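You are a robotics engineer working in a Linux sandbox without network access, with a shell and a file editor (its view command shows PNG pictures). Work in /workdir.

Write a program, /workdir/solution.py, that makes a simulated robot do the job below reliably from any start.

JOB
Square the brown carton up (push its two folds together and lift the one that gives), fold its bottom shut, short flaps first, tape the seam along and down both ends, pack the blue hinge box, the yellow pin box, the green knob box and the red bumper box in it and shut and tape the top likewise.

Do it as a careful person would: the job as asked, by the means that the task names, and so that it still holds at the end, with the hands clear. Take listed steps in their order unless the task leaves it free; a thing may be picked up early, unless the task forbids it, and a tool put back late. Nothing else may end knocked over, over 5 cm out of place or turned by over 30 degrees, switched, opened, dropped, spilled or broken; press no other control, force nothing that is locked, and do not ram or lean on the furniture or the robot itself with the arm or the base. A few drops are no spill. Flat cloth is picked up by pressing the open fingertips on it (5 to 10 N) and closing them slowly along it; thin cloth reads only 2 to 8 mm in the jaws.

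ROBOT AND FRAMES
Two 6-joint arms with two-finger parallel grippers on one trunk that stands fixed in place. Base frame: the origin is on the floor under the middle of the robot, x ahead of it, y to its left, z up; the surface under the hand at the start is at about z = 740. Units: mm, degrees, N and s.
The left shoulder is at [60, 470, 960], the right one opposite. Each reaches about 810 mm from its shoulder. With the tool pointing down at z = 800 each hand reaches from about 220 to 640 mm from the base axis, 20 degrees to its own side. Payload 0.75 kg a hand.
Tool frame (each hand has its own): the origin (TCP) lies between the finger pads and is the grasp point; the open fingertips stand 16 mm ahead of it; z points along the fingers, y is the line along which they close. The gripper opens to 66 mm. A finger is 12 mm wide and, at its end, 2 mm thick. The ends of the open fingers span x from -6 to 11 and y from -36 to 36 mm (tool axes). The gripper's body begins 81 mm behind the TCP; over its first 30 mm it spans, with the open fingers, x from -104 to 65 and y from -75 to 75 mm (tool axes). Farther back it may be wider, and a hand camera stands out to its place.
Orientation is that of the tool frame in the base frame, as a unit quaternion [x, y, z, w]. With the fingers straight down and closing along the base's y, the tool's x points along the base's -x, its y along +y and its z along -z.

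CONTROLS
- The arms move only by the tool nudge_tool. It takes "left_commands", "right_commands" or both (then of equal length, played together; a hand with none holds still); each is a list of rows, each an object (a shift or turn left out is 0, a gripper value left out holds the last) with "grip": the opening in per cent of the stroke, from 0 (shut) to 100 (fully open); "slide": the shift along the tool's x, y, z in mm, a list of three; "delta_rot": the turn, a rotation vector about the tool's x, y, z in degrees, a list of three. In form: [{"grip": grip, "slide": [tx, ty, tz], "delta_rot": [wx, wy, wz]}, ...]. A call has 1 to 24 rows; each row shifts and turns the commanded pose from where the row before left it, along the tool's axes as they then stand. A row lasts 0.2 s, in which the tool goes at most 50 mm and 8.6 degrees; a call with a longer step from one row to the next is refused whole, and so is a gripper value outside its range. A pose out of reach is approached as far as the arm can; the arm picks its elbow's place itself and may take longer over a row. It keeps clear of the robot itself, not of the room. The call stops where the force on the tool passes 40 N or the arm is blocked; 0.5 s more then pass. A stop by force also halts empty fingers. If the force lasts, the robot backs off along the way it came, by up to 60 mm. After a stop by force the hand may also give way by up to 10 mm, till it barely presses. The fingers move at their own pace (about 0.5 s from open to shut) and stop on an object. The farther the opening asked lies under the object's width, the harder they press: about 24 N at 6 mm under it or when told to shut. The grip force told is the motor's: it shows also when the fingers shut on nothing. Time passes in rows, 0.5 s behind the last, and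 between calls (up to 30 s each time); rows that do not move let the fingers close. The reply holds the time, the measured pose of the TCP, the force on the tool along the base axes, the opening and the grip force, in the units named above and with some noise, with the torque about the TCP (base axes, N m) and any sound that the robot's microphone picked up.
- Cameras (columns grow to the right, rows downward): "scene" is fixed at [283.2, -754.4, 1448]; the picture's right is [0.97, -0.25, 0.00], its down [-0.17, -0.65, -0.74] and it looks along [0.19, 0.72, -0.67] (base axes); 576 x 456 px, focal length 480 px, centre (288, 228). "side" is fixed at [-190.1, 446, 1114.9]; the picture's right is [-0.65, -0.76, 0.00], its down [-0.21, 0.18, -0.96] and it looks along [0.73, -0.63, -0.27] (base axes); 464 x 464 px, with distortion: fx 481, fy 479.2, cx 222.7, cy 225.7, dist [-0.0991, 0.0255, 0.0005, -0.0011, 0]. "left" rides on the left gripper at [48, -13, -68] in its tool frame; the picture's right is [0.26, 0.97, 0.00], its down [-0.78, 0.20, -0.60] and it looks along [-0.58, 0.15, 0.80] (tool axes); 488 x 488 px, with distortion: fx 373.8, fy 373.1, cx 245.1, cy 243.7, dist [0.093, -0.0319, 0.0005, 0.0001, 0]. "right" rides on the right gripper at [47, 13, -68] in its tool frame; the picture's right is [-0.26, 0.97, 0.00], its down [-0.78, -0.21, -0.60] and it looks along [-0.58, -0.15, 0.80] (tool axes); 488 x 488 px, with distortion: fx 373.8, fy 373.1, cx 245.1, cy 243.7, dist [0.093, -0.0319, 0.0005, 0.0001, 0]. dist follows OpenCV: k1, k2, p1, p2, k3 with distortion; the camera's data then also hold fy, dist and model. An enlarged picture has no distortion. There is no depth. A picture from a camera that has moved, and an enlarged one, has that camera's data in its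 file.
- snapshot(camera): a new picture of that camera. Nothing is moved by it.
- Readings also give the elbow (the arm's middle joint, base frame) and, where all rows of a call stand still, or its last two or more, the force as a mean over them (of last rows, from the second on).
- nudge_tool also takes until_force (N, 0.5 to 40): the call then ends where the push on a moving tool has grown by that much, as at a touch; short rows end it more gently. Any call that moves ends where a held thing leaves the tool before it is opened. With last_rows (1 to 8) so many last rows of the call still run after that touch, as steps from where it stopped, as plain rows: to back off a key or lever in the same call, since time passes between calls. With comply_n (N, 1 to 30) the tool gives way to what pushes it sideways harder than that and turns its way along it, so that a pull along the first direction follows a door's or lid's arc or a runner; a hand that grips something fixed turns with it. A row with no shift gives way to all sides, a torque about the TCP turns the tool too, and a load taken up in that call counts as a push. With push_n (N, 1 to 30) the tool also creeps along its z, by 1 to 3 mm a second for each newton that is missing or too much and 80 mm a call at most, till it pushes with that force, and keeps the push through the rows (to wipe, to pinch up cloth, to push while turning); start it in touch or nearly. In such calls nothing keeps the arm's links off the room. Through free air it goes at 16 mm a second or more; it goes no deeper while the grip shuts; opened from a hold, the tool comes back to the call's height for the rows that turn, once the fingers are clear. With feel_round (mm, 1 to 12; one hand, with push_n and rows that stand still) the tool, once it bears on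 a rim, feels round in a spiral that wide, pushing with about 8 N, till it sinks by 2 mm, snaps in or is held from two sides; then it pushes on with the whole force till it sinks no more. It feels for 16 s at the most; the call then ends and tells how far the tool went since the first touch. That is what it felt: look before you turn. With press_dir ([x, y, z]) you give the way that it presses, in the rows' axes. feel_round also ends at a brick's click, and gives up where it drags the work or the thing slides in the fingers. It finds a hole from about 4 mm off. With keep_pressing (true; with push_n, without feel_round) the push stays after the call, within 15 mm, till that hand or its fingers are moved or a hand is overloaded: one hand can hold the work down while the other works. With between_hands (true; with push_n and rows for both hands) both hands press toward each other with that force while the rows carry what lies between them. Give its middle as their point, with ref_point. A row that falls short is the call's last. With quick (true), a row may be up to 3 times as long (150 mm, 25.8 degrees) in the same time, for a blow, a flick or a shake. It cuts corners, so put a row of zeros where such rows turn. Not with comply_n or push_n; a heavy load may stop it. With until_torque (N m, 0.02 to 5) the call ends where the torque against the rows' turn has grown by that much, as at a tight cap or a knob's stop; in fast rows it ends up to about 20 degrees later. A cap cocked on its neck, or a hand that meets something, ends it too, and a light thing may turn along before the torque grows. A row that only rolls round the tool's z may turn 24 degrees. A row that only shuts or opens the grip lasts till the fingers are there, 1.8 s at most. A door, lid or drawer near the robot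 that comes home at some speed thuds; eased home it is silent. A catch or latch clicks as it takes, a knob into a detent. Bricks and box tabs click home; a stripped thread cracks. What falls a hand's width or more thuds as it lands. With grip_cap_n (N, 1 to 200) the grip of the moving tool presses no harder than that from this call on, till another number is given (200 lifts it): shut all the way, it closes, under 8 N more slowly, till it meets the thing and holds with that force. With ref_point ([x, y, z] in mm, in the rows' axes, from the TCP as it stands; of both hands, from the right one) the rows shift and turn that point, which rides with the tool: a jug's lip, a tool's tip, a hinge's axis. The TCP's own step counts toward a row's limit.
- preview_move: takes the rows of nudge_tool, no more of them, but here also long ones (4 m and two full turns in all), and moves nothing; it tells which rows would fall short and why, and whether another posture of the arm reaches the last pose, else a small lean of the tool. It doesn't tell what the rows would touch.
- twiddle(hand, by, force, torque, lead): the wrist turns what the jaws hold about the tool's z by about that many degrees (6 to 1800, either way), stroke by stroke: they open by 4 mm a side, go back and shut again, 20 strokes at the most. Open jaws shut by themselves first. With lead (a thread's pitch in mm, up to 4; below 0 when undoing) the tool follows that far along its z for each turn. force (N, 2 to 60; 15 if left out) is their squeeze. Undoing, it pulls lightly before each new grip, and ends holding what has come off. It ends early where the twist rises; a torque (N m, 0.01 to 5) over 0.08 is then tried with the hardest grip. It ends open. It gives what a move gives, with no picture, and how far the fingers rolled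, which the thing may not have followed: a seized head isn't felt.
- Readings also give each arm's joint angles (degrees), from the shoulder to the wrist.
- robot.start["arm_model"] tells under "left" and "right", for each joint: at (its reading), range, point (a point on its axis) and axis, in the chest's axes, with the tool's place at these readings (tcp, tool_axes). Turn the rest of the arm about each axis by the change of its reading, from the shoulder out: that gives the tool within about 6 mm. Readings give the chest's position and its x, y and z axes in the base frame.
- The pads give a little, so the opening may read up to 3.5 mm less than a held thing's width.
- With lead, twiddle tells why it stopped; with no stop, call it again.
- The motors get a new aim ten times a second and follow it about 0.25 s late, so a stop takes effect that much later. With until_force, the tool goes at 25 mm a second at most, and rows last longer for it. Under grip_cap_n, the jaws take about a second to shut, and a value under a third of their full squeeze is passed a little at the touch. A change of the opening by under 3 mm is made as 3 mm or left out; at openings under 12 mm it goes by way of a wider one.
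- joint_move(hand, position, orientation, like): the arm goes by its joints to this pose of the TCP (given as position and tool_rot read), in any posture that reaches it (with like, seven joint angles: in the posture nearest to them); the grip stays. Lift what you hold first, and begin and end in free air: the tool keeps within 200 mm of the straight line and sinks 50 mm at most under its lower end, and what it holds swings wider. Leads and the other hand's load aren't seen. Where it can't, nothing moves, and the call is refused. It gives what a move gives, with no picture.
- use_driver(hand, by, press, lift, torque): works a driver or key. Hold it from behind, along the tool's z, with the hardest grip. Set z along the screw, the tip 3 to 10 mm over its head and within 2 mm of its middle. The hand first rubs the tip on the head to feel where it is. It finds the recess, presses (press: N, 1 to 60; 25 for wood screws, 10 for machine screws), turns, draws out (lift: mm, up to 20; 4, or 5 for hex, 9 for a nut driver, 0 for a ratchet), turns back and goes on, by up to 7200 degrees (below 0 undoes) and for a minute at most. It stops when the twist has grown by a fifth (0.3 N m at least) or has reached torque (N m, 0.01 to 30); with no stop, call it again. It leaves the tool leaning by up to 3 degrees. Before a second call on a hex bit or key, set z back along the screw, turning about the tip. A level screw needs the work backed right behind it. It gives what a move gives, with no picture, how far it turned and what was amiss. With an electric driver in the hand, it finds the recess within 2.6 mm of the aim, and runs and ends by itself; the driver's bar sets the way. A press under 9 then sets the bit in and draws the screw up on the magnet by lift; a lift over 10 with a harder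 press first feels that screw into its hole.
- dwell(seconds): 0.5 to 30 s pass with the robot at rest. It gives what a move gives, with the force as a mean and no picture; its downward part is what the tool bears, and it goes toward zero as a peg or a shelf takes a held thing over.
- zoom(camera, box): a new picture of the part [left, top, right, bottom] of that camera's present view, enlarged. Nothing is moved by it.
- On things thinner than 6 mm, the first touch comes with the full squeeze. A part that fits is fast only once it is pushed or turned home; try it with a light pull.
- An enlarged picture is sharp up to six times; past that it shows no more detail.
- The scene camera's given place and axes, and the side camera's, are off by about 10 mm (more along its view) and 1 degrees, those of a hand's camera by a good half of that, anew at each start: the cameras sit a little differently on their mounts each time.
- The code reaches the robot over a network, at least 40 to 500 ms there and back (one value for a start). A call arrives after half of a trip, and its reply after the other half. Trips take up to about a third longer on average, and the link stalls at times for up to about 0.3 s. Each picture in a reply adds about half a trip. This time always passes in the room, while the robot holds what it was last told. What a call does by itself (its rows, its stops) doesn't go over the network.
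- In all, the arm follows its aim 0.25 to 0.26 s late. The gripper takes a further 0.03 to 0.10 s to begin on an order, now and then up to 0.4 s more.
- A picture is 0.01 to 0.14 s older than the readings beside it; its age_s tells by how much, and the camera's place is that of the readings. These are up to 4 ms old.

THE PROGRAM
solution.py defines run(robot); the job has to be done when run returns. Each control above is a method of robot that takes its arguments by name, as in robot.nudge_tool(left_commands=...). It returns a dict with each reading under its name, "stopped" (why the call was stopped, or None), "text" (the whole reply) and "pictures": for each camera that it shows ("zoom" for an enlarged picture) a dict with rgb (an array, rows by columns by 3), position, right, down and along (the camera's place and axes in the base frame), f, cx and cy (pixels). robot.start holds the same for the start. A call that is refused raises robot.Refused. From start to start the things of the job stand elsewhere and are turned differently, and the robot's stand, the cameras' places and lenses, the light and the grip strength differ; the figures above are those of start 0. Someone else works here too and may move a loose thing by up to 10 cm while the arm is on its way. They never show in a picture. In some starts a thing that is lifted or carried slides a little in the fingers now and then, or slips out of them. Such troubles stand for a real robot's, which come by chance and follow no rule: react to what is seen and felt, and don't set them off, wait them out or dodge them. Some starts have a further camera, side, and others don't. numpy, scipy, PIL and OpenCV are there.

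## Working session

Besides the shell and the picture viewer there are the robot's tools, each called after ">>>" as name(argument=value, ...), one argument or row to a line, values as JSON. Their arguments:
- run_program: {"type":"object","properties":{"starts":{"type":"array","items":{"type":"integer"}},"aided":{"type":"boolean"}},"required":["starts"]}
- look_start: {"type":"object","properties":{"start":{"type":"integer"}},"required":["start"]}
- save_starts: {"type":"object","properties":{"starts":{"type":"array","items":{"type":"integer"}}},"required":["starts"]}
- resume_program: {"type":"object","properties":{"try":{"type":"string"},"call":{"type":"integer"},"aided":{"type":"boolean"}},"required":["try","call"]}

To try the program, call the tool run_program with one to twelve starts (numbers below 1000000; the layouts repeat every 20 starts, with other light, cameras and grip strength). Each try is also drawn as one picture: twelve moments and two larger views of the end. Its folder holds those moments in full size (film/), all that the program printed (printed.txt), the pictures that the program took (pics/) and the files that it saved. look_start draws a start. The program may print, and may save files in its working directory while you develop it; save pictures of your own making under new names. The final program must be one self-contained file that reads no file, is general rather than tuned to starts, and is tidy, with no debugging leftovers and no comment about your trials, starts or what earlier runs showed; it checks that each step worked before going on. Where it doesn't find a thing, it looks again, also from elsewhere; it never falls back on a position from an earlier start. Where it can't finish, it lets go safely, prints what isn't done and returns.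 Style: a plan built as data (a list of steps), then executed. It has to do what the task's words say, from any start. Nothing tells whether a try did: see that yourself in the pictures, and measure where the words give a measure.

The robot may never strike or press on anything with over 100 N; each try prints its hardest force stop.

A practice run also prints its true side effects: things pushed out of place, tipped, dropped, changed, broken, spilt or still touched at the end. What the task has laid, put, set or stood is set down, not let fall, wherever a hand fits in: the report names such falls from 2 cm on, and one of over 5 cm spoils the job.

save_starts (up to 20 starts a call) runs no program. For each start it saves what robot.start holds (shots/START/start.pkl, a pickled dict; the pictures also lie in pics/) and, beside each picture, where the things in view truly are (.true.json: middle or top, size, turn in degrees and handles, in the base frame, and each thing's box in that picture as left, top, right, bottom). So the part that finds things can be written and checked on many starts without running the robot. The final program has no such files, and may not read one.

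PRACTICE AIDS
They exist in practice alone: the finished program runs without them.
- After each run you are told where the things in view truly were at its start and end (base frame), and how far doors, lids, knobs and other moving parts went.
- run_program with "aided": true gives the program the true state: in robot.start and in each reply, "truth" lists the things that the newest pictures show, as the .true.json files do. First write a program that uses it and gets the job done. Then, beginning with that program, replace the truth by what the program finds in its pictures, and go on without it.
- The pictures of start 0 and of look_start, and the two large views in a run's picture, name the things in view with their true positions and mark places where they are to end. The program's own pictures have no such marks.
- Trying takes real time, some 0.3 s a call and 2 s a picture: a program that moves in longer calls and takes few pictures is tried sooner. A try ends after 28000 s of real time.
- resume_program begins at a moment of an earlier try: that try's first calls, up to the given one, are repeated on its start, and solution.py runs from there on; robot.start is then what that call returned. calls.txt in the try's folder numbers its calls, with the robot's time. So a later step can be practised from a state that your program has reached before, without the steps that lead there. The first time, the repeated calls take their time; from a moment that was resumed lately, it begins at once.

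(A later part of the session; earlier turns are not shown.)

>>> run_program(
  starts=[4,7,8,9,15,16],
  aided=true,
)

```text
start 4: the program ran to its end; ended at 1327 s after 760 calls; force stops 0; side effects: none; picture: runs/092_start4/film.png
truly, at the start (base frame, mm): brown carton middle [453.0, -137.0, 742.0], turned -90.0 degrees; blue hinge box middle [404.0, 186.0, 769.0], turned -92.0 degrees; brown carton inside top [409.0, -137.0, 828.0], turned -90.0 degrees; yellow pin box middle [400.0, 71.0, 764.0], turned -92.0 degrees; green knob box middle [494.0, 183.0, 769.0], turned -92.0 degrees; red bumper box middle [490.0, 68.0, 761.0], turned -92.0 degrees; brown carton left bottom flap middle [364.0, -102.0, 749.0], turned to 0.0 degrees (shut 90.0, open 0.0); brown carton front bottom flap middle [360.0, -137.0, 742.0], turned to 0.0 degrees (shut 90.0, open 0.0); brown carton left wall middle [454.0, -102.0, 749.0], turned to 2.0 degrees (shut 90.0, open 0.0); brown carton back bottom flap middle [358.0, -307.0, 752.0], turned to 0.0 degrees (shut 90.0, open 0.0); spares board middle [447.0, 130.0, 744.0], turned -92.0 degrees; brown carton back wall middle [452.0, -307.0, 752.0], turned to 178.0 degrees (shut 90.0, open 0.0); brown carton right bottom flap middle [362.0, -342.0, 745.0], turned to -0.0 degrees (shut 90.0, open 0.0); brown carton left top flap middle [544.0, -103.0, 749.0], turned to 0.0 degrees (shut 90.0, open 0.0); brown carton front top flap middle [547.0, -138.0, 742.0], turned to 0.0 degrees (shut 90.0, open 0.0); brown carton right wall middle [452.0, -343.0, 745.0], turned to 2.0 degrees (shut 90.0, open 0.0)
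truly, at the end (base frame, mm): brown carton middle [460.0, -147.0, 792.0], turned -51.0 degrees; blue hinge box middle [405.0, -167.0, 766.0], turned -49.0 degrees; brown carton inside top [392.0, -201.0, 748.0], turned -51.0 degrees; yellow pin box middle [402.0, -277.0, 762.0], turned -46.0 degrees; green knob box middle [354.0, -208.0, 766.0], turned -51.0 degrees; red bumper box middle [457.0, -233.0, 760.0], turned -50.0 degrees; red tape gun middle [475.0, -549.0, 769.0], turned -1.0 degrees; brown carton right wall middle [470.0, -299.0, 792.0], turned to 88.1 degrees (shut 90.0, open 0.0); brown carton right top flap middle [442.0, -266.0, 839.0], turned to 90.0 degrees (shut 90.0, open 0.0); spares board middle [447.0, 130.0, 744.0], turned -92.0 degrees
truly, parts that move: brown carton left bottom flap turns from 90 (shut) to 0 (open) degrees: 0 at the start, 0 to 127.8 on the way, 89.7 at the end; brown carton front bottom flap turns from 90 (shut) to 0 (open) degrees: 0 at the start, -0.6 to 90.3 on the way, 90 at the end; brown carton left wall turns from 90 (shut) to 0 (open) degrees: 2 at the start, 2 to 135 on the way, 88.1 at the end; brown carton back bottom flap turns from 90 (shut) to 0 (open) degrees: 0 at the start, -0.9 to 90.4 on the way, 90 at the end; brown carton back wall turns from 90 (shut) to 0 (open) degrees: 178 at the start, 45 to 178 on the way, 91.9 at the end; brown carton right bottom flap turns from 90 (shut) to 0 (open) degrees: -0 at the start, -0 to 132.4 on the way, 89.7 at the end; brown carton left top flap turns from 90 (shut) to 0 (open) degrees: 0 at the start, 0 to 125.3 on the way, 90 at the end; brown carton front top flap turns from 90 (shut) to 0 (open) degrees: 0 at the start, -2.2 to 90.4 on the way, 90.3 at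 the end
Done: the carton is packed and taped at both ends.
end 760 [394, -203, 792] yaw129 k-2 u[90, 90, 90, 90]

start 7: the program ran to its end; ended at 713 s after 380 calls; force stops 0; side effects: none; picture: runs/092_start7/film.png
truly, at the start (base frame, mm): brown carton middle [435.0, -149.0, 742.0], turned -89.0 degrees; blue hinge box middle [399.0, 187.0, 769.0], turned -92.0 degrees; brown carton inside top [391.0, -150.0, 828.0], turned -89.0 degrees; yellow pin box middle [395.0, 73.0, 764.0], turned -92.0 degrees; green knob box middle [489.0, 184.0, 769.0], turned -92.0 degrees; red bumper box middle [485.0, 69.0, 761.0], turned -92.0 degrees; spares board middle [442.0, 131.0, 744.0], turned -92.0 degrees; brown carton front bottom flap middle [342.0, -150.0, 742.0], turned to 0.0 degrees (shut 90.0, open 0.0); brown carton left bottom flap middle [345.0, -115.0, 749.0], turned to 0.0 degrees (shut 90.0, open 0.0); brown carton left wall middle [435.0, -114.0, 749.0], turned to 2.0 degrees (shut 90.0, open 0.0); brown carton back bottom flap middle [344.0, -320.0, 752.0], turned to 0.0 degrees (shut 90.0, open 0.0); brown carton back wall middle [437.0, -319.0, 752.0], turned to 178.0 degrees (shut 90.0, open 0.0); brown carton right bottom flap middle [348.0, -355.0, 745.0], turned to -0.0 degrees (shut 90.0, open 0.0); brown carton left top flap middle [525.0, -113.0, 749.0], turned to 0.0 degrees (shut 90.0, open 0.0); brown carton front top flap middle [529.0, -148.0, 742.0], turned to 0.0 degrees (shut 90.0, open 0.0); brown carton right wall middle [438.0, -354.0, 745.0], turned to 2.0 degrees (shut 90.0, open 0.0)
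truly, at the end (base frame, mm): brown carton middle [304.0, -249.0, 876.0], turned -52.0 degrees; blue hinge box middle [399.0, 187.0, 769.0], turned -92.0 degrees; brown carton inside top [373.0, -196.0, 921.0], turned -52.0 degrees; yellow pin box middle [395.0, 73.0, 764.0], turned -92.0 degrees; green knob box middle [489.0, 184.0, 769.0], turned -92.0 degrees; red bumper box middle [485.0, 69.0, 761.0], turned -92.0 degrees; brown carton left wall middle [300.0, -102.0, 876.0], turned to 87.8 degrees (shut 90.0, open 0.0); brown carton left bottom flap middle [325.0, -137.0, 923.0], turned to 90.0 degrees (shut 90.0, open 0.0); brown carton left top flap middle [300.0, -102.0, 787.0], turned to 0.0 degrees (shut 90.0, open 0.0); brown carton front bottom flap middle [338.0, -223.0, 927.0], turned to 90.2 degrees (shut 90.0, open 0.0); brown carton back bottom flap middle [411.0, -174.0, 927.0], turned to 90.3 degrees (shut 90.0, open 0.0); brown carton front top flap middle [306.0, -248.0, 783.0], turned to 2.2 degrees (shut 90.0, open 0.0); brown carton back wall middle [445.0, -147.0, 876.0], turned to 92.2 degrees (shut 90.0, open 0.0); brown carton right bottom flap middle [424.0, -259.0, 923.0], turned to 90.0 degrees (shut 90.0, open 0.0); brown carton back top flap middle [444.0, -147.0, 783.0], turned to 1.1 degrees (shut 90.0, open 0.0); brown carton right wall middle [450.0, -294.0, 876.0], turned to 87.8 degrees (shut 90.0, open 0.0)
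truly, parts that move: brown carton front bottom flap turns from 90 (shut) to 0 (open) degrees: 0 at the start, -0.6 to 90.3 on the way, 90.2 at the end; brown carton left bottom flap turns from 90 (shut) to 0 (open) degrees: 0 at the start, 0 to 130.2 on the way, 90 at the end; brown carton left wall turns from 90 (shut) to 0 (open) degrees: 2 at the start, 2 to 135 on the way, 87.8 at the end; brown carton back bottom flap turns from 90 (shut) to 0 (open) degrees: 0 at the start, -0.7 to 90.4 on the way, 90.3 at the end; brown carton back wall turns from 90 (shut) to 0 (open) degrees: 178 at the start, 45 to 178 on the way, 92.2 at the end; brown carton right bottom flap turns from 90 (shut) to 0 (open) degrees: -0 at the start, -0 to 132.4 on the way, 90 at the end; brown carton left top flap turns from 90 (shut) to 0 (open) degrees: 0 at the start, 0 to 0 on the way, 0 at the end; brown carton front top flap turns from 90 (shut) to 0 (open) degrees: 0 at the start, -1.7 to 12.8 on the way, 2.2 at the end
Could not lay the carton on its side: the right hand cannot reach [ 443. -347.  923.].
Could not lay the carton on its side: the right hand cannot reach [ 445. -348.  923.].
Could not lay the carton on its side: the right hand cannot reach [ 445. -348.  923.].
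Could not lay the carton on its side: the right hand cannot reach [ 445. -347.  923.].
end 380 [375, -198, 876] yaw128 k2 u[90, 90, 90, 90]

start 8: the program ran to its end; ended at 1372 s after 721 calls; force stops 0; side effects: none; picture: runs/092_start8/film.png
truly, at the start (base frame, mm): brown carton middle [413.0, -172.0, 742.0], turned -100.0 degrees; blue hinge box middle [396.0, 189.0, 769.0], turned -90.0 degrees; brown carton inside top [369.0, -164.0, 828.0], turned -100.0 degrees; yellow pin box middle [397.0, 74.0, 764.0], turned -90.0 degrees; green knob box middle [486.0, 189.0, 769.0], turned -90.0 degrees; red bumper box middle [487.0, 74.0, 761.0], turned -90.0 degrees; brown carton left bottom flap middle [330.0, -121.0, 749.0], turned to 0.0 degrees (shut 90.0, open 0.0); brown carton front bottom flap middle [320.0, -155.0, 742.0], turned to 0.0 degrees (shut 90.0, open 0.0); brown carton left wall middle [419.0, -137.0, 749.0], turned to 2.0 degrees (shut 90.0, open 0.0); spares board middle [442.0, 134.0, 744.0], turned -90.0 degrees; brown carton left top flap middle [508.0, -152.0, 749.0], turned to 0.0 degrees (shut 90.0, open 0.0); brown carton back bottom flap middle [291.0, -323.0, 752.0], turned to 0.0 degrees (shut 90.0, open 0.0); brown carton front top flap middle [505.0, -188.0, 742.0], turned to 0.0 degrees (shut 90.0, open 0.0); brown carton back wall middle [384.0, -339.0, 752.0], turned to 178.0 degrees (shut 90.0, open 0.0); brown carton right bottom flap middle [289.0, -358.0, 745.0], turned to -0.0 degrees (shut 90.0, open 0.0); brown carton right wall middle [378.0, -374.0, 745.0], turned to 2.0 degrees (shut 90.0, open 0.0)
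truly, at the end (base frame, mm): brown carton middle [457.0, -149.0, 792.0], turned -51.0 degrees; blue hinge box middle [397.0, -165.0, 766.0], turned -51.0 degrees; brown carton inside top [389.0, -203.0, 748.0], turned -51.0 degrees; yellow pin box middle [402.0, -274.0, 762.0], turned -51.0 degrees; green knob box middle [350.0, -211.0, 766.0], turned -53.0 degrees; red bumper box middle [456.0, -233.0, 760.0], turned -51.0 degrees; red tape gun middle [482.0, -584.0, 769.0], turned 5.0 degrees; brown carton right top flap middle [439.0, -266.0, 839.0], turned to 90.0 degrees (shut 90.0, open 0.0); brown carton right wall middle [467.0, -300.0, 792.0], turned to 88.6 degrees (shut 90.0, open 0.0); brown carton back top flap middle [358.0, -233.0, 843.0], turned to 90.2 degrees (shut 90.0, open 0.0); carton leaflet middle [709.0, -234.0, 873.0], turned -88.0 degrees; brown carton front top flap middle [423.0, -176.0, 843.0], turned to 90.3 degrees (shut 90.0, open 0.0); brown carton back wall middle [324.0, -261.0, 792.0], turned to 91.4 degrees (shut 90.0, open 0.0); brown carton back bottom flap middle [358.0, -233.0, 742.0], turned to 90.0 degrees (shut 90.0, open 0.0); spares board middle [442.0, 134.0, 744.0], turned -90.0 degrees; brown carton left top flap middle [342.0, -143.0, 839.0], turned to 90.0 degrees (shut 90.0, open 0.0)
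truly, parts that move: brown carton left bottom flap turns from 90 (shut) to 0 (open) degrees: 0 at the start, 0 to 126.3 on the way, 89.7 at the end; brown carton front bottom flap turns from 90 (shut) to 0 (open) degrees: 0 at the start, -0.3 to 90.3 on the way, 90 at the end; brown carton left wall turns from 90 (shut) to 0 (open) degrees: 2 at the start, 2 to 135 on the way, 88.6 at the end; brown carton left top flap turns from 90 (shut) to 0 (open) degrees: 0 at the start, -0.4 to 125.2 on the way, 90 at the end; brown carton back bottom flap turns from 90 (shut) to 0 (open) degrees: 0 at the start, 0 to 90.4 on the way, 90 at the end; brown carton front top flap turns from 90 (shut) to 0 (open) degrees: 0 at the start, -5.4 to 90.6 on the way, 90.3 at the end; brown carton back wall turns from 90 (shut) to 0 (open) degrees: 178 at the start, 45 to 178 on the way, 91.4 at the end; brown carton right bottom flap turns from 90 (shut) to 0 (open) degrees: -0 at the start, -0 to 132.6 on the way, 89.7 at the end
Done: the carton is packed and taped at both ends.
end 721 [390, -205, 792] yaw129 k-1 u[90, 90, 90, 90]

start 9: the program ran to its end; ended at 1775 s after 909 calls; force stops 0; side effects: spares carton front top is still touched; spares gun is still touched; picture: runs/092_start9/film.png
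truly, at the start (base frame, mm): brown carton middle [419.0, -130.0, 742.0], turned -91.0 degrees; blue hinge box middle [395.0, 188.0, 769.0], turned -91.0 degrees; brown carton inside top [375.0, -129.0, 828.0], turned -91.0 degrees; yellow pin box middle [392.0, 73.0, 764.0], turned -91.0 degrees; green knob box middle [484.0, 186.0, 769.0], turned -91.0 degrees; red bumper box middle [482.0, 71.0, 761.0], turned -91.0 degrees; brown carton left bottom flap middle [330.0, -93.0, 749.0], turned to 0.0 degrees (shut 90.0, open 0.0); brown carton front bottom flap middle [326.0, -128.0, 742.0], turned to 0.0 degrees (shut 90.0, open 0.0); brown carton left wall middle [420.0, -95.0, 749.0], turned to 2.0 degrees (shut 90.0, open 0.0); brown carton back bottom flap middle [322.0, -298.0, 752.0], turned to 0.0 degrees (shut 90.0, open 0.0); brown carton left top flap middle [510.0, -96.0, 749.0], turned to 0.0 degrees (shut 90.0, open 0.0); brown carton back wall middle [416.0, -300.0, 752.0], turned to 178.0 degrees (shut 90.0, open 0.0); brown carton front top flap middle [513.0, -132.0, 742.0], turned to 0.0 degrees (shut 90.0, open 0.0); brown carton right bottom flap middle [325.0, -333.0, 745.0], turned to -0.0 degrees (shut 90.0, open 0.0); brown carton right wall middle [415.0, -335.0, 745.0], turned to 2.0 degrees (shut 90.0, open 0.0); brown carton back top flap middle [510.0, -301.0, 752.0], turned to 0.0 degrees (shut 90.0, open 0.0)
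truly, at the end (base frame, mm): brown carton middle [469.0, -145.0, 792.0], turned -49.0 degrees; blue hinge box middle [410.0, -162.0, 766.0], turned -48.0 degrees; brown carton inside top [403.0, -202.0, 748.0], turned -49.0 degrees; yellow pin box middle [415.0, -279.0, 762.0], turned -44.0 degrees; green knob box middle [362.0, -208.0, 766.0], turned -49.0 degrees; red bumper box middle [468.0, -232.0, 760.0], turned -50.0 degrees; red tape gun middle [256.0, -15.0, 909.0], turned -45.0 degrees; brown carton left top flap middle [354.0, -144.0, 839.0], turned to 90.0 degrees (shut 90.0, open 0.0); brown carton front top flap middle [436.0, -174.0, 843.0], turned to 90.3 degrees (shut 90.0, open 0.0); brown carton left wall middle [325.0, -112.0, 792.0], turned to 88.2 degrees (shut 90.0, open 0.0); brown carton left bottom flap middle [354.0, -144.0, 745.0], turned to 89.7 degrees (shut 90.0, open 0.0); brown carton front bottom flap middle [436.0, -174.0, 742.0], turned to 90.0 degrees (shut 90.0, open 0.0); brown carton back top flap middle [373.0, -235.0, 843.0], turned to 90.2 degrees (shut 90.0, open 0.0); brown carton right top flap middle [456.0, -264.0, 839.0], turned to 90.0 degrees (shut 90.0, open 0.0); brown carton back bottom flap middle [373.0, -235.0, 742.0], turned to 90.0 degrees (shut 90.0, open 0.0); brown carton back wall middle [341.0, -263.0, 792.0], turned to 91.8 degrees (shut 90.0, open 0.0)
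truly, parts that move: brown carton left bottom flap turns from 90 (shut) to 0 (open) degrees: 0 at the start, 0 to 127.2 on the way, 89.7 at the end; brown carton front bottom flap turns from 90 (shut) to 0 (open) degrees: 0 at the start, -0.1 to 90.3 on the way, 90 at the end; brown carton left wall turns from 90 (shut) to 0 (open) degrees: 2 at the start, 2 to 135 on the way, 88.2 at the end; brown carton back bottom flap turns from 90 (shut) to 0 (open) degrees: 0 at the start, -0.3 to 90.5 on the way, 90 at the end; brown carton left top flap turns from 90 (shut) to 0 (open) degrees: 0 at the start, -0.3 to 125.2 on the way, 90 at the end; brown carton back wall turns from 90 (shut) to 0 (open) degrees: 178 at the start, 45 to 178 on the way, 91.8 at the end; brown carton front top flap turns from 90 (shut) to 0 (open) degrees: 0 at the start, -3 to 90.3 on the way, 90.3 at the end; brown carton right bottom flap turns from 90 (shut) to 0 (open) degrees: -0 at the start, -0 to 131.5 on the way, 89.7 at the end
   #434 STOPPED: stopped in row 5 (right hand): the held thing left the tool; the commanded pose is now the measured one
Could not pack the yellow pin box: stopped in row 5 (right hand): the held thing left the tool; the commanded pose is now the measured one.
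Could not tape the top's last end: the tape does not take on the last end.
Could not tape the top's last end: the roller has missed the last end.
Could not tape the top's last end: the tape does not take on the last end.
end 909 [405, -204, 792] yaw131 k-2 u[90, 90, 90, 90]

start 15: the program ran to its end; ended at 1342 s after 759 calls; force stops 0; side effects: none; picture: runs/092_start15/film.png
truly, at the start (base frame, mm): brown carton middle [422.0, -169.0, 742.0], turned -105.0 degrees; blue hinge box middle [444.0, 210.0, 769.0], turned -113.0 degrees; brown carton inside top [379.0, -158.0, 828.0], turned -105.0 degrees; yellow pin box middle [399.0, 104.0, 764.0], turned -113.0 degrees; green knob box middle [527.0, 174.0, 769.0], turned -113.0 degrees; red bumper box middle [482.0, 68.0, 761.0], turned -113.0 degrees; brown carton left bottom flap middle [344.0, -112.0, 749.0], turned to 0.0 degrees (shut 90.0, open 0.0); brown carton front bottom flap middle [331.0, -145.0, 742.0], turned to 0.0 degrees (shut 90.0, open 0.0); brown carton left wall middle [431.0, -136.0, 749.0], turned to 2.0 degrees (shut 90.0, open 0.0); brown carton back bottom flap middle [288.0, -309.0, 752.0], turned to 0.0 degrees (shut 90.0, open 0.0); spares board middle [464.0, 141.0, 744.0], turned -113.0 degrees; brown carton right bottom flap middle [282.0, -344.0, 745.0], turned to -0.0 degrees (shut 90.0, open 0.0); brown carton back wall middle [378.0, -334.0, 752.0], turned to 178.0 degrees (shut 90.0, open 0.0); brown carton left top flap middle [518.0, -159.0, 749.0], turned to 0.0 degrees (shut 90.0, open 0.0); brown carton front top flap middle [513.0, -194.0, 742.0], turned to 0.0 degrees (shut 90.0, open 0.0); brown carton right wall middle [369.0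, -368.0, 745.0], turned to 2.0 degrees (shut 90.0, open 0.0)
truly, at the end (base frame, mm): brown carton middle [458.0, -145.0, 792.0], turned -50.0 degrees; blue hinge box middle [402.0, -162.0, 766.0], turned -48.0 degrees; brown carton inside top [392.0, -201.0, 748.0], turned -50.0 degrees; yellow pin box middle [406.0, -273.0, 762.0], turned -47.0 degrees; green knob box middle [354.0, -207.0, 766.0], turned -48.0 degrees; red bumper box middle [460.0, -232.0, 760.0], turned -51.0 degrees; red tape gun middle [479.0, -571.0, 769.0], turned -2.0 degrees; brown carton right top flap middle [443.0, -265.0, 839.0], turned to 90.0 degrees (shut 90.0, open 0.0); brown carton right wall middle [472.0, -297.0, 792.0], turned to 88.0 degrees (shut 90.0, open 0.0); brown carton back top flap middle [362.0, -234.0, 843.0], turned to 90.2 degrees (shut 90.0, open 0.0); brown carton front top flap middle [425.0, -173.0, 843.0], turned to 90.3 degrees (shut 90.0, open 0.0); brown carton back wall middle [329.0, -262.0, 792.0], turned to 92.0 degrees (shut 90.0, open 0.0); carton leaflet middle [734.0, -240.0, 873.0], turned -93.0 degrees; brown carton back bottom flap middle [362.0, -234.0, 742.0], turned to 90.0 degrees (shut 90.0, open 0.0); brown carton left top flap middle [344.0, -143.0, 839.0], turned to 90.0 degrees (shut 90.0, open 0.0); brown carton front bottom flap middle [425.0, -173.0, 742.0], turned to 90.0 degrees (shut 90.0, open 0.0)
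truly, parts that move: brown carton left bottom flap turns from 90 (shut) to 0 (open) degrees: 0 at the start, 0 to 127.9 on the way, 89.7 at the end; brown carton front bottom flap turns from 90 (shut) to 0 (open) degrees: 0 at the start, -0.8 to 90.3 on the way, 90 at the end; brown carton left wall turns from 90 (shut) to 0 (open) degrees: 2 at the start, 2 to 135 on the way, 88 at the end; brown carton back bottom flap turns from 90 (shut) to 0 (open) degrees: 0 at the start, -1.1 to 90.3 on the way, 90 at the end; brown carton right bottom flap turns from 90 (shut) to 0 (open) degrees: -0 at the start, -0 to 131.6 on the way, 89.7 at the end; brown carton back wall turns from 90 (shut) to 0 (open) degrees: 178 at the start, 45 to 178 on the way, 92 at the end; brown carton left top flap turns from 90 (shut) to 0 (open) degrees: 0 at the start, -1.4 to 125.1 on the way, 90 at the end; brown carton front top flap turns from 90 (shut) to 0 (open) degrees: 0 at the start, -3.4 to 90.5 on the way, 90.3 at the end
Could not pack the green knob box: the right hand cannot reach [301.  73. 869.].
Done: the carton is packed and taped at both ends.
end 759 [393, -204, 792] yaw130 k-2 u[90, 90, 90, 90]

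start 16: the program ran to its end; ended at 430 s after 221 calls; force stops 0; side effects: none; picture: runs/092_start16/film.png
truly, at the start (base frame, mm): brown carton middle [463.0, -189.0, 742.0], turned -83.0 degrees; blue hinge box middle [356.0, 166.0, 769.0], turned -69.0 degrees; brown carton inside top [418.0, -194.0, 828.0], turned -83.0 degrees; yellow pin box middle [397.0, 59.0, 764.0], turned -69.0 degrees; green knob box middle [440.0, 199.0, 769.0], turned -69.0 degrees; red bumper box middle [481.0, 92.0, 761.0], turned -69.0 degrees; spares board middle [417.0, 131.0, 744.0], turned -69.0 degrees; brown carton left bottom flap middle [369.0, -164.0, 749.0], turned to 0.0 degrees (shut 90.0, open 0.0); brown carton front bottom flap middle [369.0, -200.0, 742.0], turned to 0.0 degrees (shut 90.0, open 0.0); brown carton left wall middle [459.0, -154.0, 749.0], turned to 2.0 degrees (shut 90.0, open 0.0); brown carton back bottom flap middle [389.0, -368.0, 752.0], turned to 0.0 degrees (shut 90.0, open 0.0); brown carton left top flap middle [548.0, -144.0, 749.0], turned to 0.0 degrees (shut 90.0, open 0.0); brown carton front top flap middle [556.0, -178.0, 742.0], turned to 0.0 degrees (shut 90.0, open 0.0); brown carton back wall middle [482.0, -358.0, 752.0], turned to 178.0 degrees (shut 90.0, open 0.0); brown carton right bottom flap middle [397.0, -403.0, 745.0], turned to -0.0 degrees (shut 90.0, open 0.0); brown carton right wall middle [486.0, -393.0, 745.0], turned to 2.0 degrees (shut 90.0, open 0.0)
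truly, at the end (base frame, mm): brown carton middle [318.0, -237.0, 876.0], turned -52.0 degrees; blue hinge box middle [356.0, 166.0, 769.0], turned -69.0 degrees; brown carton inside top [386.0, -183.0, 921.0], turned -52.0 degrees; yellow pin box middle [421.0, 78.0, 764.0], turned -69.0 degrees; green knob box middle [440.0, 199.0, 769.0], turned -69.0 degrees; red bumper box middle [481.0, 92.0, 761.0], turned -69.0 degrees; brown carton front bottom flap middle [318.0, -237.0, 970.0], turned to -0.1 degrees (shut 90.0, open 0.0); brown carton right bottom flap middle [439.0, -247.0, 932.0], turned to 77.8 degrees (shut 90.0, open 0.0); brown carton left bottom flap middle [337.0, -124.0, 934.0], turned to 76.0 degrees (shut 90.0, open 0.0); brown carton back bottom flap middle [458.0, -134.0, 970.0], turned to 0.0 degrees (shut 90.0, open 0.0); brown carton right wall middle [464.0, -281.0, 876.0], turned to 87.7 degrees (shut 90.0, open 0.0); brown carton back wall middle [458.0, -134.0, 876.0], turned to 92.3 degrees (shut 90.0, open 0.0); brown carton left wall middle [313.0, -90.0, 876.0], turned to 87.7 degrees (shut 90.0, open 0.0); brown carton front top flap middle [319.0, -236.0, 783.0], turned to 1.5 degrees (shut 90.0, open 0.0); brown carton right top flap middle [464.0, -281.0, 787.0], turned to -0.0 degrees (shut 90.0, open 0.0); brown carton left top flap middle [313.0, -90.0, 787.0], turned to -0.0 degrees (shut 90.0, open 0.0)
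truly, parts that move: brown carton left bottom flap turns from 90 (shut) to 0 (open) degrees: 0 at the start, 0 to 129.9 on the way, 76 at the end; brown carton front bottom flap turns from 90 (shut) to 0 (open) degrees: 0 at the start, -0.1 to 0 on the way, -0.1 at the end; brown carton left wall turns from 90 (shut) to 0 (open) degrees: 2 at the start, 2 to 135 on the way, 87.7 at the end; brown carton back bottom flap turns from 90 (shut) to 0 (open) degrees: 0 at the start, 0 to 0 on the way, 0 at the end; brown carton left top flap turns from 90 (shut) to 0 (open) degrees: 0 at the start, 0 to 0 on the way, -0 at the end; brown carton front top flap turns from 90 (shut) to 0 (open) degrees: 0 at the start, 0 to 1.6 on the way, 1.5 at the end; brown carton back wall turns from 90 (shut) to 0 (open) degrees: 178 at the start, 45 to 178 on the way, 92.3 at the end; brown carton right bottom flap turns from 90 (shut) to 0 (open) degrees: -0 at the start, -0 to 132.8 on the way, 77.8 at the end
Could not hold the bottom's short flaps flat: the arm cannot follow its way.
Could not hold the bottom's short flaps flat: the arm cannot follow its way.
Could not hold the bottom's short flaps flat: the arm cannot follow its way.
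Could not hold the bottom's short flaps flat: the arm cannot follow its way.
end 221 [388, -186, 876] yaw128 k2 u[76, 0, 78, 0]
```

```bash
cd /workdir && ls runs | tail -20 && wc -l src/*
```

```text
085_start5
086_start5
087_start0
087_start1
088_start0
088_start1
088_start2
088_start3
089_start3
089_start4
089_start6
089_start7
090_start3
091_start3
092_start15
092_start16
092_start4
092_start7
092_start8
092_start9
   153 src/00_head.py
   440 src/10_arm.py
   153 src/20_calib.py
   214 src/30_things.py
   188 src/35_fit.py
   173 src/40_see.py
   303 src/50_erect.py
   183 src/55_shut.py
   234 src/60_tape.py
    93 src/65_pack.py
   123 src/90_plan.py
  2257 total
# NOTES (dev only)
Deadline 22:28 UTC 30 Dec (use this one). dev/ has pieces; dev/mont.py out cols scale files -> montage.
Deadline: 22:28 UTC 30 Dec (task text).
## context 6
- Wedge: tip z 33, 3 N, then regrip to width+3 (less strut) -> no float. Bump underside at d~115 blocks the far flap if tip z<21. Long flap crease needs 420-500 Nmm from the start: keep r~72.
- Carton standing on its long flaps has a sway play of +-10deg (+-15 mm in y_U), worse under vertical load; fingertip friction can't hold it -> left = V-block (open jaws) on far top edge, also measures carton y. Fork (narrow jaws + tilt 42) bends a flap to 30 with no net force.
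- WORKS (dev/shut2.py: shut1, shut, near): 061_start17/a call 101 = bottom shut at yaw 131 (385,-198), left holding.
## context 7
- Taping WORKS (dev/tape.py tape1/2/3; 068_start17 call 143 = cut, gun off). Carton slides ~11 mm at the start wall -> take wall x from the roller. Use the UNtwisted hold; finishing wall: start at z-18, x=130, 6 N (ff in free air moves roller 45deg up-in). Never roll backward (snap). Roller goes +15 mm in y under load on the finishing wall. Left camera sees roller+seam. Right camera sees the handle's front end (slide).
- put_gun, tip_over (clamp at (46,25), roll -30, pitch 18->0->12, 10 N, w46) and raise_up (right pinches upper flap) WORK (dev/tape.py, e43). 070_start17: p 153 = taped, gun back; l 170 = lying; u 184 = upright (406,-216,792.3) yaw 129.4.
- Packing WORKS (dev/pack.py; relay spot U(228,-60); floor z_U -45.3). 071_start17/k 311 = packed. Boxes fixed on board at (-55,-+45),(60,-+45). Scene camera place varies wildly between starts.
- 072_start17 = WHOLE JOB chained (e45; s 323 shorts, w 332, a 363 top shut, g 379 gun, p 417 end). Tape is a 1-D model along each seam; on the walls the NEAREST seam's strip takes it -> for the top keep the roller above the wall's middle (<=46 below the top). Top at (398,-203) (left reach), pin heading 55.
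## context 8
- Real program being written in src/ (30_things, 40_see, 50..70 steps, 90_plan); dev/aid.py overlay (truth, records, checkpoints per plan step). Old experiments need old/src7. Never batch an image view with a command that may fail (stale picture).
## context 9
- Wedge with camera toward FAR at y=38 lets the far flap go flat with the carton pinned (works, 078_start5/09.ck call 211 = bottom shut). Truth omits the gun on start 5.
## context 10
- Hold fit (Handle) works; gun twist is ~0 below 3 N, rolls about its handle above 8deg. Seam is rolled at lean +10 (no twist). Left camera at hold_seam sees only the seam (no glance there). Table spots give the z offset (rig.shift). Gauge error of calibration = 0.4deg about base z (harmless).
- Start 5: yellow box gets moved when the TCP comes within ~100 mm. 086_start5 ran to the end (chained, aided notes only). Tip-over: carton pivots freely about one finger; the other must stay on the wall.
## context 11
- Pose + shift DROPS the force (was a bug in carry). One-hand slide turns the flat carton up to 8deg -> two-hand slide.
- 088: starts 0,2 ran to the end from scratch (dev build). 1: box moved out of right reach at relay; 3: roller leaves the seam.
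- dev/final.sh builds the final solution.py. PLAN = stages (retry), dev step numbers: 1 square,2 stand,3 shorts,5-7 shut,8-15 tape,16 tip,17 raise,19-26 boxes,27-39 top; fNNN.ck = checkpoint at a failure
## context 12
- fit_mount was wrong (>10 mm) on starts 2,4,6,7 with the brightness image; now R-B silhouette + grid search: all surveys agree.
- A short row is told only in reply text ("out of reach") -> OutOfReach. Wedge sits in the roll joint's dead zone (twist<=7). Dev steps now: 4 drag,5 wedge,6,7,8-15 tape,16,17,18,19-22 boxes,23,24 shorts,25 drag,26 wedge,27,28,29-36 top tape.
```

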